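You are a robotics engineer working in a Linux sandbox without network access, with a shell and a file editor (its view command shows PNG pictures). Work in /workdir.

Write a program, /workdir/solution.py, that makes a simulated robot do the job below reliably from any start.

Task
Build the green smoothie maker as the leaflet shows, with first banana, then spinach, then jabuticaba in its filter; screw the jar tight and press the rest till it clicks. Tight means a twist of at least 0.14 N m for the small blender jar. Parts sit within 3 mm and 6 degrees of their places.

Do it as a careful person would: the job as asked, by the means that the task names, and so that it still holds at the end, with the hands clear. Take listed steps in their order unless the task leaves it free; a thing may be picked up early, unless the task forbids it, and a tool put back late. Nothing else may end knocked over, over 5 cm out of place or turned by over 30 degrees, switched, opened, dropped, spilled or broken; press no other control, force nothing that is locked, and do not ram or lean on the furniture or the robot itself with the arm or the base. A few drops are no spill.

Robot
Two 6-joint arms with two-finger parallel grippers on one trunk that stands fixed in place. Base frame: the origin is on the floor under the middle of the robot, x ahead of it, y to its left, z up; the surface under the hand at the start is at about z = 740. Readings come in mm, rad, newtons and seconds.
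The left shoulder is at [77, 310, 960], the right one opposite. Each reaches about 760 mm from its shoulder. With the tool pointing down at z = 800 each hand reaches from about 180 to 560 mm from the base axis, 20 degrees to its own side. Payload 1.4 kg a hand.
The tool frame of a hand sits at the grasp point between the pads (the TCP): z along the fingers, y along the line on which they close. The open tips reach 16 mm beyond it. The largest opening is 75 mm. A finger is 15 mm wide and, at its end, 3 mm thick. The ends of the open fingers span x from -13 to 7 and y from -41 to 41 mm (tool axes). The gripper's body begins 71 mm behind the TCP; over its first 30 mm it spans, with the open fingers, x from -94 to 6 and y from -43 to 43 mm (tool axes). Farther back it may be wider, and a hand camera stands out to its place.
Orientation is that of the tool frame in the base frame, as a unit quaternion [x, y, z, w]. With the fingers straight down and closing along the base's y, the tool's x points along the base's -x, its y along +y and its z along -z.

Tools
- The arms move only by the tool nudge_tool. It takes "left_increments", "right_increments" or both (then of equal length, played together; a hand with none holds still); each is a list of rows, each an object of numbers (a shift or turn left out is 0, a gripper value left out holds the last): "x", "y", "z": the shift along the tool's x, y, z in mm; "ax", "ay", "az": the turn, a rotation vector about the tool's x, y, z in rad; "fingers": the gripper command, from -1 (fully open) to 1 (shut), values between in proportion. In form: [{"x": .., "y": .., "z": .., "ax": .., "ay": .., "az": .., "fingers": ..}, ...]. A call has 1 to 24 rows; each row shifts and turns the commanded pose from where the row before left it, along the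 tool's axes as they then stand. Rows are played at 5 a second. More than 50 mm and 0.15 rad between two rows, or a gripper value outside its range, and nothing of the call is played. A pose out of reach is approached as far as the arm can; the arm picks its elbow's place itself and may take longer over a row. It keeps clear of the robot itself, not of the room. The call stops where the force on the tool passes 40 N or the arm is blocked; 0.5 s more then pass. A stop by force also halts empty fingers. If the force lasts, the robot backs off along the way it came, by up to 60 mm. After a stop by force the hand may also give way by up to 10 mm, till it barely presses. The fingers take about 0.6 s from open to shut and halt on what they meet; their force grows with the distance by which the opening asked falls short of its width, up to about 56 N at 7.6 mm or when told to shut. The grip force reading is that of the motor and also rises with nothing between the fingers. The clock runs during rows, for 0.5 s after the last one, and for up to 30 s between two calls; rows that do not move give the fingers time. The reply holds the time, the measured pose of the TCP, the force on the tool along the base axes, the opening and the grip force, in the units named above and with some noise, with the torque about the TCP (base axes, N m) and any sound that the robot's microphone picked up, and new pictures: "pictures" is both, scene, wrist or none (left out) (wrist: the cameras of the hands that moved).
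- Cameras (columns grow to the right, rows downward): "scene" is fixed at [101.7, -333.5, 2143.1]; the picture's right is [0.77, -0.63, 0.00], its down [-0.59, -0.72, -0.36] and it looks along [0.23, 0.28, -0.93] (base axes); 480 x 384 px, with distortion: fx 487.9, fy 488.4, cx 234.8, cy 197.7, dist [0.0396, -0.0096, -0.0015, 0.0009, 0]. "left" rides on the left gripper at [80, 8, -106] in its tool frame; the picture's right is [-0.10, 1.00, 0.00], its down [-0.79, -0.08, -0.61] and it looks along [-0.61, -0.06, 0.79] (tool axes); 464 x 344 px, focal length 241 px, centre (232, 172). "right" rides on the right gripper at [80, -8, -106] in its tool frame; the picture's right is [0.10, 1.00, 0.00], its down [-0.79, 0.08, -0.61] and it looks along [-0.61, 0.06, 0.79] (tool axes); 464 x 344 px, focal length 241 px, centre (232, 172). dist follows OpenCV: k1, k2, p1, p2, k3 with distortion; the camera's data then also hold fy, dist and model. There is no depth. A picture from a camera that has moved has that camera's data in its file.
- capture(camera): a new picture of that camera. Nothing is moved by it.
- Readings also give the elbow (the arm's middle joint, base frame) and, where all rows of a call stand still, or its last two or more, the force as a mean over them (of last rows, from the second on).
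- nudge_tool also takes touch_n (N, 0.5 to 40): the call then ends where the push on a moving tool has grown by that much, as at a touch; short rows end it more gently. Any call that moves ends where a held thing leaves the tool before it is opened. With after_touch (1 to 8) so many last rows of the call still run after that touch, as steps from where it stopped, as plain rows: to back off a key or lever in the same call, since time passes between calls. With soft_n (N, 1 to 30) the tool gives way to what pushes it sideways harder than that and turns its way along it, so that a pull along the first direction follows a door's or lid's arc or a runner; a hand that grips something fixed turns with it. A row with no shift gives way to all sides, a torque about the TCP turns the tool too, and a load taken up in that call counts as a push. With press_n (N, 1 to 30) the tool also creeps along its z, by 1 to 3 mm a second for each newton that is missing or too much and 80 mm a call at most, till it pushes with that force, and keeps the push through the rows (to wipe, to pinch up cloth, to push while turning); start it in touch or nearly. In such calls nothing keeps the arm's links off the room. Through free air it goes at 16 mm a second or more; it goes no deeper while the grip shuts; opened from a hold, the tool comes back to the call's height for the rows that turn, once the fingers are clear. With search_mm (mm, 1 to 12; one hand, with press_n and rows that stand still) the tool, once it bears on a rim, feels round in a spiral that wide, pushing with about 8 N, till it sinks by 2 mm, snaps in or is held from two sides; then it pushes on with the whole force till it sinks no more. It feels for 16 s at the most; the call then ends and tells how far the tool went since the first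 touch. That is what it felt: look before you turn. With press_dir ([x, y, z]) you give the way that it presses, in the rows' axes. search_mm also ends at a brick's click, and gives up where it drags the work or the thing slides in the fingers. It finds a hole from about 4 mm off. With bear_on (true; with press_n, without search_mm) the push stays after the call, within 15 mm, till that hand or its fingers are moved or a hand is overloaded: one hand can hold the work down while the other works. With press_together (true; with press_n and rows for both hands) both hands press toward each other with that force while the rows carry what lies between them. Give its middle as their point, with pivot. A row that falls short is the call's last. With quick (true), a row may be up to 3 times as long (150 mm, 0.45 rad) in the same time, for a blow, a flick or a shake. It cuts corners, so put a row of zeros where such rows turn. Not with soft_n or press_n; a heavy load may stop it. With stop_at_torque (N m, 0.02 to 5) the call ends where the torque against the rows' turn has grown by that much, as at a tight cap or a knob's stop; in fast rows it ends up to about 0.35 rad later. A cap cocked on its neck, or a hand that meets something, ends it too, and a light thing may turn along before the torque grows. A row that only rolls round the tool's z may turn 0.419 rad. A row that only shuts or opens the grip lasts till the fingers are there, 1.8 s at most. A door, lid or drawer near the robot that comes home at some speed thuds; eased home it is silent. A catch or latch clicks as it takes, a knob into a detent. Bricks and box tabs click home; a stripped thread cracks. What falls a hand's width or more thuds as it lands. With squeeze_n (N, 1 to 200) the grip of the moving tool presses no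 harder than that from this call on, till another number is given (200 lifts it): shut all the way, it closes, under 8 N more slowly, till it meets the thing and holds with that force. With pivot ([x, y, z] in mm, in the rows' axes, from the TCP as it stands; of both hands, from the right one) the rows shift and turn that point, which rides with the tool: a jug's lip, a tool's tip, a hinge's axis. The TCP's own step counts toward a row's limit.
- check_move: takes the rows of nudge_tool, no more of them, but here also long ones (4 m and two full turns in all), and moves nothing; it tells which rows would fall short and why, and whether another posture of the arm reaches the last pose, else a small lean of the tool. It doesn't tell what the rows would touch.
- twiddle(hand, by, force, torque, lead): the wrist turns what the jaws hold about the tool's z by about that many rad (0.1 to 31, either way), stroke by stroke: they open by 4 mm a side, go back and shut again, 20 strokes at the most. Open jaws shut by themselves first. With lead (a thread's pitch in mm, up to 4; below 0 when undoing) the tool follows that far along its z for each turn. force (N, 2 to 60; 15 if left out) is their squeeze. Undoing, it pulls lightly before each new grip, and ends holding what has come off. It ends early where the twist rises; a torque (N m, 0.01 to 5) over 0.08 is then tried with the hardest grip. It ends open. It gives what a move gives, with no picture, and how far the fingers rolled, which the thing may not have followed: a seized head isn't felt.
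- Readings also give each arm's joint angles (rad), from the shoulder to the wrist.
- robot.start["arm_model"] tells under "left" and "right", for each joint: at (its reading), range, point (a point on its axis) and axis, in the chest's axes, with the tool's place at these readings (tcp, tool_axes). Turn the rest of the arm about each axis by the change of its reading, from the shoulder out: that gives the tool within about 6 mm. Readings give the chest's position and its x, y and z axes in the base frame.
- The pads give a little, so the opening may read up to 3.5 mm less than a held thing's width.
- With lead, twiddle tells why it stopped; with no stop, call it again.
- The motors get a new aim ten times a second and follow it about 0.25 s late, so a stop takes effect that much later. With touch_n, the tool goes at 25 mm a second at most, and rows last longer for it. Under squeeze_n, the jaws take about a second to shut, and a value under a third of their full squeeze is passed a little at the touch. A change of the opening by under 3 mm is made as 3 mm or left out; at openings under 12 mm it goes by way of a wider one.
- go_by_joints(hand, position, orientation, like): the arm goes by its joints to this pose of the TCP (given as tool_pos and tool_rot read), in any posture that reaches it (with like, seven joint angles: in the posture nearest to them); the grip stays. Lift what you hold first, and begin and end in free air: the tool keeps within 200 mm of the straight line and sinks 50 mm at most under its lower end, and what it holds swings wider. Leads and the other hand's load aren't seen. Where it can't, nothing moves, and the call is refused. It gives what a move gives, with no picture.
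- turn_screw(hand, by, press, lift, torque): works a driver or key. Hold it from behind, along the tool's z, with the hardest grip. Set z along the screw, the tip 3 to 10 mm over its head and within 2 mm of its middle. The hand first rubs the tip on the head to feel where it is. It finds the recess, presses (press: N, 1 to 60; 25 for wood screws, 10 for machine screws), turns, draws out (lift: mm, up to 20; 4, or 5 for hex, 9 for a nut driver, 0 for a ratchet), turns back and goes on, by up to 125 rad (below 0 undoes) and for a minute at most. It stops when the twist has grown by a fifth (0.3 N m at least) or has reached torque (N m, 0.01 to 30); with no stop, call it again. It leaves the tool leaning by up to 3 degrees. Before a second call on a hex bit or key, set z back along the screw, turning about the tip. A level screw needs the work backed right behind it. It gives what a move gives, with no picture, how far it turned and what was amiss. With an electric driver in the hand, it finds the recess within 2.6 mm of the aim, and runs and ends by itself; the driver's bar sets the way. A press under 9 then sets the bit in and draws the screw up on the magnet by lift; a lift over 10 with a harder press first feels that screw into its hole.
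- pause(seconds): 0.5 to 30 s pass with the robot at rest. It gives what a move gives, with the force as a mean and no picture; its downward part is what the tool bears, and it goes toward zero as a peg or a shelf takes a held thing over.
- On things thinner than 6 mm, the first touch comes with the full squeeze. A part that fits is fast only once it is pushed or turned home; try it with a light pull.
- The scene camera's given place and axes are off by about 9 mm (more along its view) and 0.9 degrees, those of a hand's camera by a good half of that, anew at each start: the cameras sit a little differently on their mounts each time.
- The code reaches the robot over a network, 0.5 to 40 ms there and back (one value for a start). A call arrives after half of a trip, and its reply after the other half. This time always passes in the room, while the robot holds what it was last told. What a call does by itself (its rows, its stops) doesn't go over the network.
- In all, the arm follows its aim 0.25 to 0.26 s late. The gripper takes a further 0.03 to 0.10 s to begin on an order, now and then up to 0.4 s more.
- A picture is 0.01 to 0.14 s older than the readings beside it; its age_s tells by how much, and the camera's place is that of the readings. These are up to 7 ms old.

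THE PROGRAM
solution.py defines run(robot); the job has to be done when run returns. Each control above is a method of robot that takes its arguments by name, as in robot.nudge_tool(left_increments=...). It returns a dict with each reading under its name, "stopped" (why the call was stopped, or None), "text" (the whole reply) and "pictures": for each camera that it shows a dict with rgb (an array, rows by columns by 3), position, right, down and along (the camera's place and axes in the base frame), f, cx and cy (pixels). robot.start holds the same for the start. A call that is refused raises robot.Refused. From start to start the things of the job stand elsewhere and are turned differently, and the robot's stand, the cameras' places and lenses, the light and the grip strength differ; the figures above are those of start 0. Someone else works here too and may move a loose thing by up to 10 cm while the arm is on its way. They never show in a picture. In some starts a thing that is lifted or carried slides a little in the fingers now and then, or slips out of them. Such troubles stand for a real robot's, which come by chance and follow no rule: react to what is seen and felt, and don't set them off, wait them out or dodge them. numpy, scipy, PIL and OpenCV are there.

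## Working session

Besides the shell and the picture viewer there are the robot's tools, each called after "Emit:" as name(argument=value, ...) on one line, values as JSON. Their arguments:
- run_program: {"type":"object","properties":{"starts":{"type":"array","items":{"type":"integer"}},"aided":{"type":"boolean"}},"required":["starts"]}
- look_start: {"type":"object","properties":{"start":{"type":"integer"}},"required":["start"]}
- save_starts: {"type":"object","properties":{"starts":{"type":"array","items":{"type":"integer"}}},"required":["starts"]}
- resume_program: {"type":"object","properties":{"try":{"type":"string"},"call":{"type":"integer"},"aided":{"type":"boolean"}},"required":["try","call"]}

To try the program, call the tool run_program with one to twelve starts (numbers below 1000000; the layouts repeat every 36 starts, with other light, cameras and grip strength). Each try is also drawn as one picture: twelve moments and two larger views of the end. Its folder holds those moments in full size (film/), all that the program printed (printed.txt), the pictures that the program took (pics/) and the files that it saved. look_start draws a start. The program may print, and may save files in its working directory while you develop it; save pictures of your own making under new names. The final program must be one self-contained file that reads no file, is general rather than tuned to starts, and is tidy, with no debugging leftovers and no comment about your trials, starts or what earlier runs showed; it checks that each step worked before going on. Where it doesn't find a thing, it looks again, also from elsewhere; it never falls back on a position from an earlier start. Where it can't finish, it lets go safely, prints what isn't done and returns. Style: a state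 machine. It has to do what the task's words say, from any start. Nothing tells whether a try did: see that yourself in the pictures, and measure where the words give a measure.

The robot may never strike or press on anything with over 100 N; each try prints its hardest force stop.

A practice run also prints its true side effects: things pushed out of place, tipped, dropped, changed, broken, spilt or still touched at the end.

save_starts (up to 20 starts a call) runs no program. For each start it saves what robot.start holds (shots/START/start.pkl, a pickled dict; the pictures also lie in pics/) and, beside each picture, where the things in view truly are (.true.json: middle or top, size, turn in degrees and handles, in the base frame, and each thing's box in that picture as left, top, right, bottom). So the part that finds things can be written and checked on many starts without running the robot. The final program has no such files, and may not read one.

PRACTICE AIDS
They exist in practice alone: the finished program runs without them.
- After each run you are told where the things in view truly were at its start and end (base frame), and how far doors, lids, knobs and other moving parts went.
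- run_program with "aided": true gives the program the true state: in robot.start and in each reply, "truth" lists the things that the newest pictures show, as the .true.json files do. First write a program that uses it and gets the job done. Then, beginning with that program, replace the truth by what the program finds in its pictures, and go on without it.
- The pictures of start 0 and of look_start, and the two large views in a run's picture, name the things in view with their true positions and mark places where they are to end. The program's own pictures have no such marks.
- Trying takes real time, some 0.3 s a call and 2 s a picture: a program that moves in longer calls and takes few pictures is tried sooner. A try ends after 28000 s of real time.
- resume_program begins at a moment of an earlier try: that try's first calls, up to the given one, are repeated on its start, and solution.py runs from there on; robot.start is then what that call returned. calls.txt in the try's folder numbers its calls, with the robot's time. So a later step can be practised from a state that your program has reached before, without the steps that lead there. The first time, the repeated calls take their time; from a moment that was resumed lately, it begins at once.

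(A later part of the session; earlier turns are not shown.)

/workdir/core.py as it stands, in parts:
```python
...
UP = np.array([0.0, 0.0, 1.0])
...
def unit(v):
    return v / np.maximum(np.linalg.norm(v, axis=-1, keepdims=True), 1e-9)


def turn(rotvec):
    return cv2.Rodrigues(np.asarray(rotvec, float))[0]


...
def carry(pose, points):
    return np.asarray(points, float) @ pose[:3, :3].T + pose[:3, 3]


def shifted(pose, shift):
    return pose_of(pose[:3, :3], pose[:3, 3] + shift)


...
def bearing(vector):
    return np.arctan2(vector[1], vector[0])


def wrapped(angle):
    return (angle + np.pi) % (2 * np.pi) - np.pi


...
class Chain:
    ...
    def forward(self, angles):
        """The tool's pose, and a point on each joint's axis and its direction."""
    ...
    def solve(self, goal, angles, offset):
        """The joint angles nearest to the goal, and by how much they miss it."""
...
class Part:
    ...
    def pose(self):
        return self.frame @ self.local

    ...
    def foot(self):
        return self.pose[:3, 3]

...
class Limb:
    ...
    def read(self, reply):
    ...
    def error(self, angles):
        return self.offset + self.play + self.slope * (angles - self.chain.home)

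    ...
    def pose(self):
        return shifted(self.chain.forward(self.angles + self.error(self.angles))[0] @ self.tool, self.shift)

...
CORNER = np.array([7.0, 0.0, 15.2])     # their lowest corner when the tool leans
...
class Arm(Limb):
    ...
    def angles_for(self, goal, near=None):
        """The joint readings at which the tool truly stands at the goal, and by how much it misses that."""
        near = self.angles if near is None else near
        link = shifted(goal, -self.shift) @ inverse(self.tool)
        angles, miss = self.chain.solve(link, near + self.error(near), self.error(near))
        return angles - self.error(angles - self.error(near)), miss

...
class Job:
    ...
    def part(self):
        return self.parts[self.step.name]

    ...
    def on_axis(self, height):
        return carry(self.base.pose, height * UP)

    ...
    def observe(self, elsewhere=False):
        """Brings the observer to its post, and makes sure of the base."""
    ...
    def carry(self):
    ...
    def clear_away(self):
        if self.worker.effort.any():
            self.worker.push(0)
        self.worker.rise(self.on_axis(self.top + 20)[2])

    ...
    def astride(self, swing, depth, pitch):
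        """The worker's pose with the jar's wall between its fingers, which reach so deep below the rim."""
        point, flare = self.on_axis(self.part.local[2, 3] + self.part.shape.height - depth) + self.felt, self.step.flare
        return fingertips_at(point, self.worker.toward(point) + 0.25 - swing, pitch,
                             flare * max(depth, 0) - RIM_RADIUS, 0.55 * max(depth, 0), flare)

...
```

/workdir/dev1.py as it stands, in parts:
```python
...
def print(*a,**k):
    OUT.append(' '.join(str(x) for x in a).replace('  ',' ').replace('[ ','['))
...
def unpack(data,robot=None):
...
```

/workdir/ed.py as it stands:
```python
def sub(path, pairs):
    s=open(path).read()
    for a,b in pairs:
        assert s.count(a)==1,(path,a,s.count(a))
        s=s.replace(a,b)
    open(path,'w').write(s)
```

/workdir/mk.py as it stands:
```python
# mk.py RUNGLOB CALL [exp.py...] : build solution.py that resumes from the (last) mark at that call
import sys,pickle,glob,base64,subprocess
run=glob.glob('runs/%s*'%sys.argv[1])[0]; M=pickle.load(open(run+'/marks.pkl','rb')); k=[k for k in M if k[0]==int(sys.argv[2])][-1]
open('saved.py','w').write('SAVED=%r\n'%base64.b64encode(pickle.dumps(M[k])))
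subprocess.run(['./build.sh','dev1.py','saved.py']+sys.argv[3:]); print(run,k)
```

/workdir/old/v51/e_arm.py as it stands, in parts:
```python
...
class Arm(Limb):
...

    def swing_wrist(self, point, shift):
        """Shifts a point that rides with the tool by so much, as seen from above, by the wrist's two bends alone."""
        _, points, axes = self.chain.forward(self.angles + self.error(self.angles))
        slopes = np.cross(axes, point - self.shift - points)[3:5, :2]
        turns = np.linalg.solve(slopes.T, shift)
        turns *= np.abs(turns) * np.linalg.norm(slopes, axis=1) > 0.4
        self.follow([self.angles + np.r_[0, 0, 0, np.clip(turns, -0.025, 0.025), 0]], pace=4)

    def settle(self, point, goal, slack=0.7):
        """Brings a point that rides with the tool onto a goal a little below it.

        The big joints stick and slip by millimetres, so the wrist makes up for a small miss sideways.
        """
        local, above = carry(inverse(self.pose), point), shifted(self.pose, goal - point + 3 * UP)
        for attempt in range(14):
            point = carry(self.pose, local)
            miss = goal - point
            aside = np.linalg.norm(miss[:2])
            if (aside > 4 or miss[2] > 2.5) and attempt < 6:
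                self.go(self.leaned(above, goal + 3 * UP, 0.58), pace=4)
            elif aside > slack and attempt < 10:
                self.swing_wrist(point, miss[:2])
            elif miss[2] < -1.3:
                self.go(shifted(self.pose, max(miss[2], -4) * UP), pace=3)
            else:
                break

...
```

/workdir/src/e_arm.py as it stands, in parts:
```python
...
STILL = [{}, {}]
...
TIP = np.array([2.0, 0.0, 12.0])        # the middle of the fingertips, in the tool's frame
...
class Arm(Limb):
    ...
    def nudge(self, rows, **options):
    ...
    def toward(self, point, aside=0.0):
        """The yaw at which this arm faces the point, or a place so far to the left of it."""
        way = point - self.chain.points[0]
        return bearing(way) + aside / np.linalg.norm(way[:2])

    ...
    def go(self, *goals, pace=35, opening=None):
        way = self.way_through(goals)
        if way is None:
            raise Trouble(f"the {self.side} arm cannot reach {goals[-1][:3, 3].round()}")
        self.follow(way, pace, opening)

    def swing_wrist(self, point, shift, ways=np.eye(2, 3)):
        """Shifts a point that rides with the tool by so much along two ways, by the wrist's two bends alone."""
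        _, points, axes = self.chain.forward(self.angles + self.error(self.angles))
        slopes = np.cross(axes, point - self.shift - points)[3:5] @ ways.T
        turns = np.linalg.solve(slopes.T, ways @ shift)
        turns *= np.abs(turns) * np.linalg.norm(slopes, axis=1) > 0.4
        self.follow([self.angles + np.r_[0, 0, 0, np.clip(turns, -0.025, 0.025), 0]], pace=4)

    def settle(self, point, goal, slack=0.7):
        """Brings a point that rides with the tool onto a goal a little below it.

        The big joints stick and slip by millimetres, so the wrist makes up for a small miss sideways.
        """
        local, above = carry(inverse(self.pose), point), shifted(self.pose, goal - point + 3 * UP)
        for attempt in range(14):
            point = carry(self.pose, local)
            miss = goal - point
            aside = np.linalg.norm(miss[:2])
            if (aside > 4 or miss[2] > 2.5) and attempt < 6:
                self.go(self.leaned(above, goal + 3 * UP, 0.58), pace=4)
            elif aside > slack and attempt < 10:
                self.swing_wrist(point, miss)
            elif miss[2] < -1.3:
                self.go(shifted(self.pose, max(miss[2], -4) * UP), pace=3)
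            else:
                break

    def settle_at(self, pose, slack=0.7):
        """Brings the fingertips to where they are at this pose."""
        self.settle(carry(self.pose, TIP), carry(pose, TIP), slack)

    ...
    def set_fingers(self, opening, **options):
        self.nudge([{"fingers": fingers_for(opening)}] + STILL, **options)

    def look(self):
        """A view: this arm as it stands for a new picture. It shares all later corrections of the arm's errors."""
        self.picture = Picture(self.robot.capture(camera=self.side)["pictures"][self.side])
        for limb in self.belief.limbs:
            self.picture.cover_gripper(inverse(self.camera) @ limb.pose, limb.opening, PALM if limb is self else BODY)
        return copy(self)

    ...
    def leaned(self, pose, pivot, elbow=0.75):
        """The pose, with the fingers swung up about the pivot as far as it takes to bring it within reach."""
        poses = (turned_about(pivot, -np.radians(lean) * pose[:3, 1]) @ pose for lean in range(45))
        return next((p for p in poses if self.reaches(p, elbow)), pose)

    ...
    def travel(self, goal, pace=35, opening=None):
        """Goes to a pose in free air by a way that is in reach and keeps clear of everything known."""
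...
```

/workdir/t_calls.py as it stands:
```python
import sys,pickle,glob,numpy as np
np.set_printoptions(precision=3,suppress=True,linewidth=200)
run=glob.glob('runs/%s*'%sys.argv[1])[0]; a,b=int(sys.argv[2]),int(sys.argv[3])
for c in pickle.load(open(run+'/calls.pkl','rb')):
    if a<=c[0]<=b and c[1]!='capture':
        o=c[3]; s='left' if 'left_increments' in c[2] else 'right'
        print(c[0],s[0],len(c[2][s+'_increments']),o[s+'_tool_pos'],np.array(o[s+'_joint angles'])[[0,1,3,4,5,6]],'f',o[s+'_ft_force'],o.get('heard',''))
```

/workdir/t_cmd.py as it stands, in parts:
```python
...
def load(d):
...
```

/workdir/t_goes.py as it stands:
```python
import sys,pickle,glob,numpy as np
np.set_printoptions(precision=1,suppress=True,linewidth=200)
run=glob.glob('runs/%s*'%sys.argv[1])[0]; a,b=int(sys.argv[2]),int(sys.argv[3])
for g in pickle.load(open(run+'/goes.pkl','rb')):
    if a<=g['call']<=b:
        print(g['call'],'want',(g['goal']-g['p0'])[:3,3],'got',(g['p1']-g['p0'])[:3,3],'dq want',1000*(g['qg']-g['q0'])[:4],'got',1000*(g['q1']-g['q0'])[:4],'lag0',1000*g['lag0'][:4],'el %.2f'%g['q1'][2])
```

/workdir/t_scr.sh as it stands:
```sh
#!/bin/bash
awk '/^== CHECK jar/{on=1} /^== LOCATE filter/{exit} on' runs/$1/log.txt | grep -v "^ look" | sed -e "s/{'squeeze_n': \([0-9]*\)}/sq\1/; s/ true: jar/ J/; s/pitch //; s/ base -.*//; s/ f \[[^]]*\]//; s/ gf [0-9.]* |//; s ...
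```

```bash
cd /workdir && ./t_scr.sh 052_start18 140 | head -70; cat o1.txt
```

```text
== CHECK jar #361 try0
 jar est [0.3 0.9 36. ] tilt 0.9 | err [0.3 1.4 -0. ] true tilt 0 yaw -87
== SCREW jar #363 try0
 #374 r sq7 w 4.3 heard: pop
 #375 r sq200 w 4.0 
 stroke 60 58 felt [-0.5 0.4] screwed 59 handle -153 stalled 0 J -161.0 tilt 0 36.0 coll -122.0 8.0
 #391 r sq7 w 4.7 
 #392 r sq200 w 4.0 
 stroke 60 58 felt [-0.4 0.3] screwed 118 handle 147 stalled 0 J 121.0 tilt 0 35.0 coll -128.0 8.0
 #407 r sq7 w 6.1 
 #408 r sq200 w 5.4 
 stroke 60 58 felt [-1.4 1.2] screwed 178 handle 88 stalled 0 J 52.0 tilt 0 34.0 coll -132.0 8.0
 #421 r sq7 w 4.7 
 #422 r sq200 w 4.0 
 stroke 60 58 felt [-0.8 0.7] screwed 238 handle 28 stalled 0 J -18.0 tilt 0 33.0 coll -136.0 8.0
 #436 r sq7 w 4.3 
 #437 r sq200 w 4.3 
 stroke 60 58 felt [-1.1 0.9] screwed 297 handle -31 stalled 0 J -90.0 tilt 0 32.0 coll -142.0 8.0
== TIGHTEN jar #444 try0
 press 12 l
 press 17 l
 #459 l w 74.9 heard: snap
 press 22 l
 #466 r sq7 w 7.9 
 #467 r sq200 w 7.9 .21 .34 .23 .51 tw1.35
 stroke 60 58 felt [-2.6 2.2] screwed 314 handle -48 stalled 1 J -107.0 tilt 0 31.0 coll -143.0 6.0
 #486 r sq7 w 7.6 
 #487 r sq200 w 6.5 .98 .49
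 #491 r w 0.0 stopped in row 7 (right hand): the held thing left the tool; 
tighten: the right arm fell short: stopped in row 7 (right hand): the held thing left the tool; 
== RECOVER jar #491 try1
 #492 r w 18.7 heard: pop
== SCREW jar #501 try1
 bearing jar near -48 -> -112 true -107.0
 #511 r sq7 w 3.6 
 #512 r sq200 w 2.9 .24 .40 .36 .35 .31 .41 .45 .34 .29 .28 .29 .19
 stroke 51 58 felt [-4.3 3.6] screwed 363 handle -161 stalled 0 J 180.0 tilt 0 32.0 coll 144.0 8.0
 #535 r sq7 w 5.8 
 #536 r sq200 w 5.0 .27 .20 .25 .13 .34 .15 .22 .20 .16 .05 .07 -.07
 stroke 51 58 felt [-4.1 3.4] screwed 413 handle 149 stalled 0 J 120.0 tilt 0 32.0 coll 84.0 8.0
 #562 r sq7 w 5.4 
 #563 r sq200 w 4.7 .20 .21 .22 .16 .27 .26 .15 .10 .18 .13 .12 .11
 stroke 51 58 felt [-4.5 3.7] screwed 463 handle 99 stalled 0 J 56.0 tilt 0 32.0 coll 20.0 8.0
 #588 r sq7 w 4.3 
 #589 r sq200 w 4.0 .29 .28 .36 .35 .37 .50 .44 .41 .22 .38 .30 .21
 stroke 51 58 felt [-3.8 3.1] screwed 512 handle 50 stalled 0 J -10.0 tilt 0 32.0 coll -45.0 8.0
== TIGHTEN jar #607 try1
 press 12 l
 press 17 l
 #622 l w 74.9 heard: snap
 press 22 l
 #623 l w 74.9 stopped in row 11 (left hand): the arm was blocked (hand on something outside); 
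tighten: the left arm fell short: stopped in row 11 (left hand): the arm was blocked (hand on something outside); 
== RECOVER jar #623 try2
== SCREW jar #628 try2
 bearing jar near 50 -> 110 true -9.0
 #637 r sq7 w 7.2 
 #638 r sq200 w 7.2 .41
 #641 r w 5.0 heard: pop .20 .23 .25 .15 .27 .21 .06
 stroke 32 58 felt [-3.4 2.8] screwed 543 handle 79 stalled 0 J -46.0 tilt 0 32.0 coll -82.0 8.0
 #658 r sq7 w 5.0 
 #659 r sq200 w 4.3 .15 .15 .14 .10 .28 .01 .07 .01
 stroke 32 58 felt [-3.1 2.6] screwed 574 handle 48 stalled 0 J -86.0 tilt 0 32.0 coll -122.0 8.0
== TIGHTEN jar #673 try2
 press 12 l
 press 17 l
 #688 l w 74.9 heard: snap
 press 22 l
 #694 r sq7 w 6.1 
 #695 r sq200 w 6.1 .71 .92
base
4.34/4.34 3.93/-0.36 3.41/-0.61 3.92/-0.41 4.14/0.53 3.59/-0.37 3.29/-0.69 2.76/1.28 3.09/1.60 4.25/-0.34 3.11/-0.54 3.13/-0.62 2.52/-0.51 3.80/1.74 
collar
1.44/-0.31 1.80/-1.07 1.14/-1.02 1.32/-0.31 1.39/0.23 0.86/-0.37 1.32/-0.24 1.24/-0.19 1.31/-0.17 1.47/0.00 1.30/-0.39 1.23/-0.35 1.21/-0.19 1.26/-0.77 
lid
2.07/-0.85 1.97/0.93 1.35/0.00 1.48/0.00 1.55/-0.36 1.38/0.00 1.05/0.40 1.25/-0.10 1.82/-0.63 1.97/0.00 1.45/0.00 1.22/-0.36 1.18/-0.36 1.69/0.00 
jar
0.80/0.05 0.80/0.29 0.94/-0.19 0.84/0.27 0.64/-0.19 0.89/-0.16 0.75/-0.18 0.62/0.00 0.67/0.08 0.71/-0.07 0.73/-0.38 0.62/0.16 0.74/-0.13 0.77/-0.07 
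filter
0.95/-0.36 1.03/-0.40 0.52/-0.11 0.89/0.00 0.99/0.00 0.74/-0.26 0.68/-0.24 0.81/0.00 0.72/0.00 0.60/0.00 0.57/0.00 0.56/-0.42 0.72/0.00 0.85/-0.12 
cap
0.67/0.08 0.65/0.34 0.36/0.19 0.55/0.00 0.80/0.03 0.75/0.24 0.49/0.23 0.54/0.32 0.74/0.48 0.51/0.31 1.06/0.46 0.47/0.00 0.80/0.00 0.59/0.14 
impeller
0.37/-0.05 0.43/0.05 0.25/0.00 0.34/-0.02 0.36/-0.33 0.25/0.00 0.40/0.11 0.40/-0.06 0.31/0.00 0.47/0.35 0.35/-0.08 0.36/-0.05 0.22/-0.07 0.42/0.00 
```

```bash
cd /workdir && cat > t_pinch.py <<'EOF'
import sys,pickle,glob,numpy as np
from scipy.spatial.transform import Rotation as R
np.set_printoptions(precision=1,suppress=True,linewidth=200)
for g in sys.argv[1:]:
  run=glob.glob('runs/%s*'%g)[0]
  C=[c for c in pickle.load(open(run+'/calls.pkl','rb')) if 'right_increments' in c[2]]
  for i,c in enumerate(C):
    if c[2].get('squeeze_n')==7:
        def tip(c):
            r=R.from_quat(c[3]['right_tool_rot']); return np.array(c[3]['right_tool_pos'])+r.apply([2,0,12]),r
        p0,r0=tip(C[i-1]); z=r0.apply([0,0,1]); yaw=np.arctan2(z[1],z[0]); F=R.from_rotvec([0,0,-yaw])
        s=''
        for k in (0,1,2):
            p,r=tip(C[i+k]); s+=' %s %5.1f|'%(F.apply(p-p0),np.degrees((r*r0.inv()).as_rotvec()[2]))
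        j=next(j for j in range(i+2,len(C)) if 'fingers' in C[j][2]['right_increments'][0]); pe,re=tip(C[j-2]); z=re.apply([0,0,1]); F=R.from_rotvec([0,0,-np.arctan2(z[1],z[0])])
        print(c[0],p0.round(),'w',C[i+1][3]['right_grip_width'],s,'unload',F.apply(tip(C[j-1])[0]-pe),'open',F.apply(tip(C[j])[0]-tip(C[j-1])[0]))
EOF
python3 t_pinch.py 052_start18 | head -14; echo; python3 t_pinch.py 051_start18
```

```text
374 [ 603.   44. 1013.] w 4.0  [1.3 0.7 5.4]   0.5| [ 0.9 -0.1  5.3]   0.3| [0.8 0.3 0.6]   0.4| unload [ 1.9 -2.7  2.9] open [-0.6  0.2 -0.9]
391 [ 601.   42. 1012.] w 4.0  [ 0.6 -0.1  3.1]   0.0| [ 0.1 -0.1  2.2]  -0.0| [-0.5  1.2 -1.6]   0.1| unload [ 0.8 -0.9  3.3] open [-0.4  0.8 -2.6]
407 [ 603.   43. 1012.] w 5.4  [-1.   1.8 -3. ]   0.0| [-1.1  1.  -3.3]   0.0| [-1.3  3.3 -7.4]   0.4| unload [ 1.4 -2.8  3.1] open [-0.6 -0.4 -4.6]
421 [ 598.   41. 1010.] w 4.0  [ 0.1 -0.6  1.3]   0.1| [ 0.4 -1.5  0.9]  -0.2| [-0.1  0.5 -2.8]   0.2| unload [ 1.6 -1.6  3.5] open [-0.4  0.3 -0.2]
436 [ 602.   45. 1011.] w 4.3  [ 1.2 -0.   2.1]   0.0| [ 1.2 -0.   2.1]   0.0| [ 1.   0.3 -1.8]   0.3| unload [ 1.7 -1.7  2.8] open [ 0.2  0.6 -0.9]
466 [ 600.   43. 1008.] w 7.9  [-0.4  1.8  0.4]   0.7| [-0.5  1.8  0.4]   0.7| [-1.7  3.9 -2.8]   1.3| unload [ 0.6 -1.6  2.6] open [ 0.1 -0.9 -0.4]
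486 [ 598.   44. 1007.] w 6.5  [ 0.5 -0.2  3.1]   1.3| [ 0.2 -0.3  3.1]   2.1| [-0.4  1.2  0. ]   5.1| unload [-4.7 10.8 -6.6] open [-0.4  2.9 -1.6]
511 [ 601.   49. 1009.] w 2.9  [ 1.9 -1.6  7.6]   0.0| [ 1.5 -1.3  7.6]   0.1| [0.5 0.4 4.6]   0.5| unload [ 1.4 -1.7  2.6] open [-0.1  0.6 -0.2]
535 [ 598.   44. 1006.] w 5.0  [ 0.  -0.2  0.3]   0.4| [ 0.1 -0.1  0.3]   0.4| [-0.6  1.7 -3.7]   0.8| unload [ 1.4 -2.5  3.5] open [-0.5  0.5 -0.9]
562 [ 599.   48. 1006.] w 4.7  [ 0.5 -0.8  3.1]   0.4| [ 0.7 -0.7  2.9]   0.3| [-0.4  0.4 -1. ]   0.8| unload [ 1.5 -1.3  3.6] open [ 0.4  0.3 -0.8]
588 [ 599.   48. 1009.] w 4.0  [ 2.  -2.3  4.2]   0.1| [ 1.7 -3.   3.9]   0.2| [ 0.7 -2.3  0.2]   0.2| unload [ 0.8 -1.9  2.5] open [ 0.1  0.9 -0.3]
637 [ 595.   43. 1008.] w 7.2  [ 0.5 -1.3 -0.9]   0.0| [ 0.5 -1.3 -0.9]   0.0| [ 0.   0.4 -4.4]   0.8| unload [ 0.5 -2.1  3.5] open [-0.3  0.7 -1.4]
658 [ 596.   41. 1008.] w 4.3  [ 0.5  0.3 -0.6]   0.0| [ 0.4 -0.4 -0.9]   0.1| [-0.3  1.  -4. ]   0.3| unload [ 0.7 -2.9  3.4] open [-0.3  0.6 -1.1]
694 [ 594.   39. 1007.] w 6.1  [ 0.7  1.2 -1.5]   0.6| [ 0.7  1.2 -1.5]   0.7| [ 0.2  2.4 -4.5]   3.1| unload [ 1.  -1.6  2.5] open [-0.1  0.6 -0.5]

377 [ 595.   32. 1017.] w 3.6  [-1.5  0.7  0.6]   0.0| [-1.7  0.6  0.6]   0.1| [-2.6  3.2 -2.1]   0.7| unload [ 1.8 -2.3  2.4] open [0.3 0.2 0.1]
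396 [ 595.   31. 1015.] w 2.5  [-1.8  1.9  2.1]   0.4| [-2.1  1.4  2.1]   0.3| [-2.2  4.4 -0.8]   0.6| unload [ 2.4 -2.9  2.4] open [-0.2  0.4  0. ]
419 [ 594.   32. 1013.] w 4.0  [-0.2 -0.6 -1.2]  -0.2| [-0.2 -0.9 -1.5]   0.1| [-0.4  1.9 -4.6]   0.4| unload [ 1.9 -2.4  2.5] open [-0.3  0.5 -1.9]
442 [ 596.   31. 1014.] w 3.6  [ 1.  -0.1  2.3]   0.3| [ 1.  -0.1  2.3]   0.3| [-2.9  4.4 -1.4]   0.4| unload [ 1.5 -1.9  2.5] open [ 0.3  0.7 -2.9]
456 [ 596.   31. 1012.] w 3.6  [-1.3  1.3  0.5]  -0.0| [-1.2  0.6  0.1]  -0.2| [-0.5  2.2 -2.9]   0.2| unload [ 1.7 -1.5  3.1] open [ 0.2 -0.3  0. ]
486 [ 596.   32. 1011.] w 3.2  [-1.3  1.6  2.7]   0.3| [-1.5  1.6  2.7]   0.3| [-4.3  3.8 -0.4]   0.7| unload [ 1.3 -1.6  2.2] open [0.2 0.4 0. ]
510 [ 596.   32. 1014.] w 0.0  [ 1.6 -1.6  7.4]  -0.1| [ 1.6 -1.6  7.3]  -0.1| [ 0.4 -0.4  5.9]  -0.0| unload [-0.  -0.  -0.1] open [-1.2  1.2 -1.3]
542 [ 595.   33. 1012.] w 3.2  [-0.6 -0.6  2.8]   0.3| [-0.5 -0.4  2.6]   0.3| [-1.   1.6 -0.2]   1.2| unload [-3.2  9.  -2.8] open [-2.3  5.1 -3.6]
588 [ 594.   33. 1013.] w 2.9  [ 0.1 -0.6  1.9]   0.2| [ 0.2 -0.2  1.9]   0.2| [ 0.2  1.4 -0.7]   0.8| unload [ 5.1 -7.6 11.6] open [-2.1  2.3 -5.8]
633 [ 594.   32. 1017.] w 0.0  [ 0.3 -0.4  3.5]   0.1| [ 0.3 -0.4  3.5]   0.1| [-0.  -0.3  5.8]  -0.1| unload [0. 0. 0.] open [-0.3  0.1  2.3]
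693 [ 594.   34. 1014.] w 4.0  [-0.5 -0.3 -0.9]   0.5| [-0.6 -0.4 -0.9]   0.7| [-0.5  1.9 -3.7]   1.6| unload [ 0.6 -1.1  2.9] open [-0.4  0.3 -2.9]
```

```bash
cd /workdir && python3 t_calls.py 052_start18 364 376 | cut -c1-140; python3 t_goes.py 052_start18 363 373 | cut -c1-200; echo; python3 t_calls.py 051_start18 363 378 | cut -c1-140;  python3 t_goes.py 051_start18 362 376 | cut -c1-200
```

```text
365 r 16 [589.6, 19.3, 1047.5] [ 0.443  0.843  0.641  0.716  1.159 -0.131] f [-1.7, -0.7, -1.3] 
366 r 1 [589.6, 19.3, 1047.5] [ 0.443  0.843  0.641  0.716  1.159 -0.131] f [-1.5, -0.9, -0.7] 
367 r 18 [593.1, 24.7, 1016.1] [ 0.449  0.833  0.782  0.588  1.155 -0.129] f [-0.3, 0.3, -0.1] 
368 r 1 [593.1, 24.8, 1016.1] [ 0.449  0.833  0.782  0.588  1.155 -0.129] f [-0.2, -0.9, -0.1] 
369 r 7 [592.4, 29.7, 1014.4] [ 0.449  0.833  0.805  0.553  1.127 -0.126] f [1.4, -0.6, -0.2] 
370 r 7 [596.7, 34.2, 1022.4] [ 0.45   0.838  0.785  0.531  1.121 -0.126] f [-0.6, -1.0, -0.9] 
371 r 7 [595.5, 31.1, 1016.6] [ 0.45   0.845  0.778  0.557  1.136 -0.126] f [-0.6, 0.1, -0.9] 
372 r 6 [595.0, 32.8, 1014.5] [ 0.45   0.841  0.796  0.541  1.127 -0.126] f [1.5, 1.3, 1.0] 
373 r 6 [597.8, 35.5, 1020.4] [ 0.45   0.84   0.796  0.513  1.117 -0.126] f [-0.2, 0.5, 0.9] 
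374 r 3 [597.9, 36.9, 1025.7] [ 0.45   0.831  0.805  0.497  1.11  -0.127] f [0.2, 0.2, -0.1] pop
375 r 3 [598.3, 36.1, 1025.6] [ 0.449  0.833  0.799  0.501  1.11  -0.129] f [-1.8, -0.5, -1.5] 
376 r 12 [598.0, 36.2, 1020.9] [ 0.45   0.834  0.81   0.497  1.11  -0.131] f [1.8, -0.6, 7.1] 
364 want [ 67.5 -65.2   0.7] got [ 68.1 -65.5  -1.2] dq want [-296.6  172.4 -289.2  132.1] got [-294.  180. -301.  145.] lag0 [ 1.   1.   1.1 -1.8] el 0.64
366 want [  2.5   6.  -28.2] got [  4.3   3.1 -31.5] dq want [   4.5  -23.6  164.6 -150. ] got [   2.2  -10.   141.  -128. ] lag0 [ 0.4  0.2  5.  -5. ] el 0.78

364 r 12 [590.9, 17.4, 1045.4] [ 0.436  0.864  0.606  0.74   1.141 -0.145] f [-1.6, -0.6, -2.0] 
365 r 1 [590.9, 17.4, 1045.4] [ 0.436  0.864  0.606  0.74   1.141 -0.145] f [-1.6, -0.8, -1.2] 
366 r 15 [591.7, 21.6, 1018.3] [ 0.442  0.819  0.798  0.588  1.145 -0.136] f [1.7, 1.1, 0.8] 
367 r 11 [590.7, 24.6, 1027.3] [ 0.449  0.833  0.742  0.627  1.152 -0.126] f [-2.2, -1.0, -0.7] 
368 r 8 [591.0, 24.7, 1027.4] [ 0.449  0.836  0.735  0.632  1.152 -0.127] f [0.9, 0.1, 1.0] 
369 r 6 [589.4, 25.3, 1019.3] [ 0.45   0.822  0.791  0.593  1.152 -0.126] f [0.7, 0.1, -0.1] 
370 r 9 [591.5, 25.3, 1032.3] [ 0.449  0.84   0.71   0.644  1.154 -0.129] f [-0.8, -0.5, -0.5] 
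371 r 5 [589.4, 23.7, 1027.9] [ 0.449  0.843  0.709  0.663  1.155 -0.129] f [-0.6, 0.2, -1.1] 
372 r 5 [589.3, 23.6, 1023.4] [ 0.449  0.841  0.73   0.651  1.157 -0.131] f [3.6, 1.0, 1.1] 
373 r 5 [592.5, 24.7, 1027.2] [ 0.45   0.841  0.723  0.635  1.161 -0.131] f [1.2, 1.4, 0.6] 
374 r 5 [590.1, 24.7, 1028.4] [ 0.449  0.846  0.705  0.658  1.15  -0.131] f [0.8, 0.7, 1.0] 
375 r 7 [589.6, 24.7, 1028.4] [ 0.449  0.846  0.705  0.661  1.15  -0.131] f [0.7, -0.4, 0.0] 
376 r 5 [590.1, 24.0, 1025.2] [ 0.449  0.834  0.74   0.635  1.154 -0.134] f [-0.5, -0.2, 0.3] 
377 r 3 [588.7, 23.2, 1025.8] [ 0.449  0.827  0.747  0.637  1.155 -0.138] f [-1.2, -0.6, -0.4] 
378 r 3 [588.6, 23.0, 1025.8] [ 0.449  0.827  0.747  0.639  1.154 -0.136] f [-1.7, -0.8, 0.1] 
363 want [ 72.7 -63.   21.1] got [ 74.5 -64.7  17. ] dq want [-297.4  181.6 -361.3  157.5] got [-301.  208. -399.  188.] lag0 [ 1.  -4.9 -5.  -5. ] el 0.61
365 want [ -0.8   3.7 -17.9] got [  1.5   1.9 -27.2] dq want [   5.9  -56.1  185.4 -146.2] got [   2.2  -45.   192.  -152. ] lag0 [ 0.5 -8.   5.  -5. ] el 0.80
366 want [-1.4  3.3  9.5] got [-0.9  3.1  9. ] dq want [  7.   14.3 -63.5  47.6] got [  7.  14. -56.  39.] lag0 [ 3.  -8.  -1.6  0.8] el 0.74
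367 want [ 0.   0.  -2.6] got [0.3 0.1 0.1] dq want [  0.   -4.2  18.2 -14. ] got [ 0.  3. -7.  5.] lag0 [ 3.  8. -5.  5.] el 0.73
368 want [ 0.   0.  -2.7] got [-1.7  0.5 -8.1] dq want [  0.   -4.5  19.1 -14.6] got [  1. -14.  56. -39.] lag0 [ 3. -8.  5. -5.] el 0.79
369 want [ 0.9 -0.4  8.5] got [ 2.   0.6 13. ] dq want [ -0.3  12.6 -56.   41.4] got [  0.  18. -81.  51.] lag0 [ 2.   1.5 -5.   5. ] el 0.71
374 want [ 0.   0.  -3.6] got [-0.5  0.  -0. ] dq want [  0.   -6.9  27.3 -20.5] got [0. 0. 0. 3.] lag0 [ 0.4 -3.4  5.  -5. ] el 0.70
```

```bash
cd /workdir && cat > t_pinch2.py <<'EOF'
import sys,pickle,glob,numpy as np
exec(open('core.py').read()+open('dev1.py').read())
P=__builtins__.print
for g in sys.argv[1:]:
  run=glob.glob('runs/%s*'%g)[0]; M=pickle.load(open(run+'/marks.pkl','rb')); L=pickle.load(open(run+'/looks.pkl','rb'))
  C=[c for c in pickle.load(open(run+'/calls.pkl','rb')) if 'right_increments' in c[2]]
  for i,c in enumerate(C):
    if c[2].get('squeeze_n')==7:
        l=[l for l in L if l['call']<=c[0]][-1]; l2=[l for l in L if l['call']>c[0]][0]; job=unpack(l['job']); arm=job.arms[1]; top=job.on_axis(l['truth']['jar']['foot_top_z'][0]-832+150)
        def at(c):
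            arm.read(c[3]); p=carry(arm.pose,CORNER)-top; yaw=bearing(arm.pose[:3,2]); return turn(-yaw*UP)@p,bearing(p),yaw
        j=next(j for j in range(i+2,len(C)) if 'fingers' in C[j][2]['right_increments'][0])
        a,b,e=at(C[i-1]),at(C[i+1]),at(C[j-1])
        P(c[0],'before',a[0],'shut',b[0],'w',C[i+1][3]['right_grip_width'],'end',e[0],'yaw %.0f pos %.0f true %.0f'%(np.degrees(wrapped(b[2]-e[2])),np.degrees(wrapped(a[1]-e[1])),np.degrees(wrapped(np.radians(l['truth']['jar']['yaw']-l2['truth']['jar']['yaw'])))))
EOF
python3 t_pinch2.py 052_start18 | head -14; echo; python3 t_pinch2.py 051_start18 051_start20 051_start22
```

```text
374 before [ 14.  -46.7 -11.1] shut [ 14.9 -46.8  -5.7] w 4.0 end [ 14.6 -51.7  -7.5] yaw 60 pos 61 true 74
391 before [ 12.2 -45.8 -11.8] shut [ 12.1 -47.1  -9.6] w 4.0 end [ 11.4 -47.2  -9.9] yaw 61 pos 63 true 78
407 before [ 13.9 -46.2 -11.5] shut [ 12.6 -45.3 -14.8] w 5.4 end [ 11.5 -49.9 -16.1] yaw 60 pos 64 true 69
421 before [  9.9 -44.1 -12. ] shut [ 10.7 -45.4 -11. ] w 4.0 end [ 10.3 -49.6 -11.6] yaw 61 pos 62 true 70
436 before [ 15.1 -45.2 -10.5] shut [ 16.3 -45.1  -8.4] w 4.3 end [ 15.4 -48.5  -9.4] yaw 60 pos 61 true 72
466 before [ 11.5 -46.  -11.4] shut [ 10.7 -43.2 -11. ] w 7.9 end [ 10.  -46.  -11.4] yaw 16 pos 17 true 17
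486 before [ 11.5 -42.3 -11.5] shut [ 10.7 -43.1  -8.4] w 6.5 end [  7.8 -32.4 -14. ] yaw 8 pos 9 true 0
511 before [ 18.1 -41.7  -8.5] shut [ 19.9 -43.   -0.9] w 2.9 end [ 16.5 -42.4   0.5] yaw 49 pos 51 true 73
535 before [ 12.  -42.1 -13.4] shut [ 12.  -42.4 -13.1] w 5.0 end [  9.3 -47.7 -13.9] yaw 51 pos 55 true 60
562 before [ 15.3 -41.  -14.2] shut [ 15.8 -41.8 -11.3] w 4.7 end [ 12.3 -44.8 -11.1] yaw 50 pos 55 true 64
588 before [ 15.2 -40.4 -10.7] shut [ 17.2 -43.3  -6.7] w 4.0 end [ 14.1 -48.1  -8.2] yaw 50 pos 55 true 66
637 before [  8.4 -41.3 -10.3] shut [  9.1 -42.5 -11.1] w 7.2 end [  8.1 -44.7 -10.7] yaw 31 pos 33 true 37
658 before [  7.8 -41.8 -11.3] shut [  8.2 -42.2 -12.1] w 4.3 end [  4.5 -46.6 -12. ] yaw 32 pos 37 true 40
694 before [  5.  -42.4 -12.4] shut [  5.2 -41.2 -14. ] w 6.1 end [  7.4 -43.2 -14.5] yaw 3 pos -0 true 0

377 before [  0.9 -46.5  -7.6] shut [ -0.8 -45.9  -7. ] w 3.6 end [ -0.3 -49.8  -7.5] yaw 59 pos 61 true 62
396 before [  0.4 -47.4  -7.8] shut [ -2.  -46.   -5.7] w 2.5 end [ -1.7 -49.1  -6.6] yaw 60 pos 62 true 65
419 before [  0.  -45.2  -9.2] shut [ -0.1 -46.2 -10.7] w 4.0 end [  1.3 -48.7 -11.2] yaw 60 pos 59 true 60
442 before [  1.9 -47.8  -7.1] shut [  2.8 -48.   -4.8] w 3.6 end [ -1.2 -48.9  -6. ] yaw 60 pos 64 true 65
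456 before [  2.1 -47.6  -8.6] shut [  1.  -47.6  -8.5] w 3.6 end [  4.2 -50.3  -8.9] yaw 60 pos 58 true 62
486 before [  0.6 -49.4  -9.7] shut [ -1.1 -47.8  -6.9] w 3.2 end [  3.7 -48.6  -8.1] yaw 50 pos 46 true 47
510 before [  2.1 -47.   -5.1] shut [  4.2 -48.6   2.2] w 0.0 end [  4.2 -48.6   2.2] yaw 0 pos -2 true 0
542 before [  0.7 -47.4  -6.7] shut [  0.8 -46.8  -4.1] w 3.2 end [  6.2 -35.3  -9.6] yaw 18 pos 9 true 4
588 before [  0.8 -46.5  -4.6] shut [  0.9 -46.8  -2.7] w 2.9 end [ 13.5 -51.3   6.4] yaw 9 pos -5 true 0
633 before [  0.6 -47.6  -1.7] shut [  1.  -48.    1.9] w 0.0 end [  1.  -48.    1.9] yaw 0 pos -0 true 0
693 before [  2.1 -46.5  -5.4] shut [  1.4 -46.4  -6.3] w 4.0 end [  6.3 -45.9  -6.6] yaw 6 pos 0 true 0
363 before [  0.4 -43.2  -0.2] shut [  1.4 -43.2   2.5] w 0.0 end [  1.4 -43.2   2.5] yaw 0 pos -1 true 0
386 before [ -0.  -48.2  -9.1] shut [  0.4 -49.   -8.9] w 3.5 end [ -0.2 -48.3  -9.3] yaw 59 pos 60 true 62
406 before [  1.  -47.2  -7. ] shut [  2.2 -46.7  -5.2] w 2.8 end [  4.3 -48.2  -5.6] yaw 60 pos 56 true 58
428 before [ -0.  -45.7  -8. ] shut [  0.1 -47.7  -5.8] w 3.2 end [ -1.2 -49.3  -6.2] yaw 60 pos 62 true 61
447 before [  1.4 -47.2  -6.3] shut [  1.7 -47.3  -5.1] w 2.5 end [  0.9 -48.   -5.6] yaw 59 pos 60 true 64
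473 before [  2.1 -47.2  -4.3] shut [  1.9 -47.1  -3.1] w 3.0 end [  1.7 -48.6  -3.7] yaw 60 pos 60 true 60
513 before [  0.2 -47.2  -6. ] shut [  1.  -47.2   1. ] w 0.0 end [  1.  -47.2   1. ] yaw 0 pos -1 true 0
539 before [  1.7 -48.4  -7.1] shut [  0.7 -47.1  -7.2] w 3.8 end [ -3.1 -47.4  -7.6] yaw 4 pos 9 true 8
569 before [  1.3 -46.9  -5.8] shut [  1.9 -46.9  -5.4] w 3.2 end [  0.1 -49.1  -9.4] yaw 59 pos 61 true 58
605 before [  0.8 -44.5  -5.9] shut [  1.3 -45.7  -6.3] w 3.5 end [  7.8 -45.8  -6.2] yaw 13 pos 5 true 3
321 before [  1.  -48.4  -7.5] shut [  1.4 -47.4  -4. ] w 0.0 end [  1.4 -47.4  -4. ] yaw 0 pos -1 true 0
339 before [  1.6 -48.3  -6.3] shut [  1.3 -47.1  -7.6] w 3.3 end [  1.5 -50.6  -7.7] yaw 60 pos 60 true 61
365 before [  2.7 -44.5  -7.3] shut [  1.4 -44.8  -4.5] w 3.0 end [ -0.1 -48.7  -4.5] yaw 61 pos 64 true 71
387 before [  1.7 -44.4 -10.6] shut [  0.6 -43.9  -8.5] w 3.7 end [  0.  -50.5  -9.9] yaw 60 pos 63 true 64
407 before [  1.9 -41.8  -7.3] shut [  2.  -41.9  -7.5] w 2.6 end [ -0.1 -49.4  -8.7] yaw 61 pos 64 true 64
429 before [  0.5 -43.7  -6. ] shut [  0.6 -44.8  -5.9] w 4.1 end [ -4.1 -49.5  -7.7] yaw 60 pos 66 true 63
459 before [  1.9 -45.1  -8.3] shut [ -0.1 -46.3  -8.7] w 3.0 end [  6.6 -47.9  -7.9] yaw 57 pos 52 true 50
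491 before [  1.5 -45.   -7.6] shut [  1.1 -45.2  -7.8] w 3.0 end [  5.1 -46.   -8.3] yaw 6 pos 1 true 0
```

```bash
cd /workdir && cat > t_el.py <<'EOF'
import sys,pickle,glob,numpy as np
exec(open('core.py').read()+open('dev1.py').read())
P=__builtins__.print
for s in range(16,24):
    M=pickle.load(open('runs/051_start%d/marks.pkl'%s,'rb')); job=unpack([v for k,v in M.items() if k[1]=='SCREW jar'][0]['job']); job.observer,job.worker=job.arms; arm=job.worker
    P(s,job.base.foot[:2].round(),' | '.join('%d: '%p+' '.join('%.2f'%(lambda a:a[0][2] if a[1]<.5 else 0)(arm.angles_for(job.astride(sw,11,p))) for sw in (0,.15,.3,.6,1.05,1.2)) for p in (52,58,64)))
EOF
python3 t_el.py; grep -h "stroke" runs/051*/log.txt | awk '{print $4}' | uniq | tr '\n' ' '
```

```text
16 [537. -22.] 52: 1.01 1.15 1.25 1.35 1.25 1.12 | 58: 1.24 1.36 1.45 1.52 1.40 1.27 | 64: 1.43 1.54 1.61 1.68 1.54 1.40
17 [542.  49.] 52: 0.55 0.81 0.95 1.08 0.95 0.77 | 58: 0.93 1.09 1.19 1.29 1.14 0.98 | 64: 1.17 1.29 1.38 1.46 1.31 1.15
18 [550.  58.] 52: 0.00 0.64 0.83 0.98 0.84 0.61 | 58: 0.80 0.99 1.10 1.21 1.06 0.88 | 64: 1.07 1.21 1.31 1.39 1.24 1.07
19 [519.  36.] 52: 0.99 1.14 1.24 1.34 1.25 1.13 | 58: 1.23 1.35 1.43 1.52 1.40 1.27 | 64: 1.41 1.52 1.60 1.67 1.54 1.40
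20 [577.  36.] 52: 0.00 0.69 0.85 0.98 0.80 0.56 | 58: 0.84 1.01 1.12 1.20 1.03 0.83 | 64: 1.10 1.23 1.32 1.39 1.21 1.02
21 [522.  20.] 52: 0.92 1.07 1.18 1.28 1.18 1.04 | 58: 1.17 1.29 1.38 1.46 1.34 1.20 | 64: 1.36 1.47 1.55 1.62 1.48 1.34
22 [566.  69.] 52: 0.00 0.00 0.71 0.86 0.64 0.00 | 58: 0.71 0.91 1.02 1.12 0.92 0.67 | 64: 1.01 1.15 1.24 1.31 1.12 0.91
23 [540.  42.] 52: 0.68 0.89 1.02 1.13 1.00 0.82 | 58: 1.01 1.15 1.25 1.34 1.19 1.02 | 64: 1.23 1.35 1.44 1.50 1.35 1.18
56 58 56 58 56 60 56 
```

```bash
cd /workdir && python3 - <<'EOF'
from ed import sub
sub('src/e_arm.py',[
('''    def settle(self, point, goal, slack=0.7):''','''    def settle(self, point, goal, slack=0.7, leeway=0.0):'''),
('''(aside > 4 or miss[2] > 2.5) and attempt < 6''','''(aside > 4 or miss[2] > 2.5 + leeway) and attempt < 6'''),
('''            elif miss[2] < -1.3:''','''            elif miss[2] < -1.3 - leeway:'''),
('''    def settle_at(self, pose, slack=0.7):
        """Brings the fingertips to where they are at this pose."""
        self.settle(carry(self.pose, TIP), carry(pose, TIP), slack)''','''    def settle_at(self, pose, slack, leeway=0.0):
        """Brings the fingertips to where they are at this pose."""
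        self.settle(carry(self.pose, TIP), carry(pose, TIP), slack, leeway)'''),
('''    def swing_wrist(self, point, shift, ways=np.eye(2, 3)):
        """Shifts a point that rides with the tool by so much along two ways, by the wrist's two bends alone."""
        _, points, axes = self.chain.forward(self.angles + self.error(self.angles))
        slopes = np.cross(axes, point - self.shift - points)[3:5] @ ways.T
        turns = np.linalg.solve(slopes.T, ways @ shift)
''','''    def swing_wrist(self, point, shift):
        """Shifts a point that rides with the tool by so much, as seen from above, by the wrist's two bends alone."""
        _, points, axes = self.chain.forward(self.angles + self.error(self.angles))
        slopes = np.cross(axes, point - self.shift - points)[3:5, :2]
        turns = np.linalg.solve(slopes.T, shift)
'''),
('''self.swing_wrist(point, miss)''','''self.swing_wrist(point, miss[:2])''')])
EOF
cat > x_pinch.py <<'EOF'
def experiment(job):
    job.observer,job.worker=job.arms; arm=job.worker; job.observe(); job.pitch=58; S=0.12
    rim=job.on_axis(job.part.local[2,3]+150); yaw=arm.toward(rim)+.25-S
    def at(): return turn(-yaw*UP)@(carry(arm.pose,CORNER)-rim)
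    k=0
    for rep in range(2):
      for bias,steps in ((0,()),(3,()),(-3,()),(5,()),(0,(14,9)),(3,(14,9))):
        pose=job.astride(S,-18,job.pitch); arm.travel(arm.leaned(pose,carry(pose,CORNER),.62),pace=25,opening=24)
        goal=job.astride(S,11,job.pitch); across=unit(goal[:3,1]*(1,1,0)); goal=shifted(goal,bias*across)
        arm.go(shifted(job.astride(S,0,job.pitch),bias*across),shifted(goal,2*UP),pace=5)
        arm.settle_at(goal,1.3,1.0); a=at(); arm.nudge(STILL); b=at(); s=''
        for w in steps: arm.set_fingers(w); s+=' %s'%at()
        arm.set_fingers(0,squeeze_n=200); print('PINCH bias',bias,'settled',a,'rest',b-a,s,'shut',at()-b,'w',arm.opening)
        if k<4: job.observer.look()
        k+=1; arm.set_fingers(24); job.clear_away()
EOF
python3 mk.py 052_start18 363 x_pinch.py
```

```text
runs/052_start18 (363, 'SCREW jar')
```

Emit:
resume_program(try="052_start18", call=363, aided=true)

```text
start 18: the program ran to its end; ended at 535 s after 4 calls; force stops 0; side effects: none; picture: runs/053_start18/film.png
truly, at the start (base frame, mm): green motor base middle [548.0, 59.0, 793.0], turned -97.0 degrees; jar pad middle [467.0, 396.0, 758.0], turned -89.0 degrees; impeller plate middle [360.0, 368.0, 759.0], turned -89.0 degrees; gasket middle [471.0, 261.0, 757.0], turned -89.0 degrees; filter tube middle [473.0, -367.0, 817.0], turned -89.0 degrees; banana chunk middle [344.0, -200.0, 768.0], turned -89.0 degrees; frozen spinach ball middle [346.0, -285.0, 764.0], turned -89.0 degrees; frozen jabuticaba middle [348.0, -370.0, 763.0], turned -89.0 degrees; drive clutch middle [356.0, 233.0, 756.0], turned -89.0 degrees; jar collar middle [575.0, 399.0, 769.0], turned -89.0 degrees; small blender jar middle [550.0,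 -239.0, 823.0], turned -89.0 degrees; black jar lid middle [579.0, 264.0, 761.0], turned -89.0 degrees; filler cap middle [568.0, -365.0, 762.0], turned -89.0 degrees; beige fruit board middle [451.0, -283.0, 746.0], turned -89.0 degrees; grey draining board middle [469.0, 326.0, 747.0], turned -89.0 degrees
truly, at the end (base frame, mm): green motor base middle [548.0, 59.0, 793.0], turned -97.0 degrees; impeller plate middle [552.0, 57.0, 865.0], turned -128.0 degrees; gasket middle [551.0, 59.0, 860.0], turned -111.0 degrees; filter tube middle [473.0, -367.0, 817.0], turned -89.0 degrees; banana chunk middle [344.0, -200.0, 768.0], turned -89.0 degrees; frozen spinach ball middle [346.0, -285.0, 764.0], turned -89.0 degrees; frozen jabuticaba middle [348.0, -370.0, 763.0], turned -89.0 degrees; jar collar middle [552.0, 58.0, 859.0], turned -123.0 degrees; small blender jar middle [553.0, 39.0, 943.0], turned -87.0 degrees; filler cap middle [568.0, -365.0, 762.0], turned -89.0 degrees; grey draining board middle [469.0, 326.0, 747.0], turned -89.0 degrees; blender leaflet middle [798.0, 252.0, 873.0], turned -91.0 degrees; beige fruit board middle [451.0, -283.0, 746.0], turned -89.0 degrees
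```

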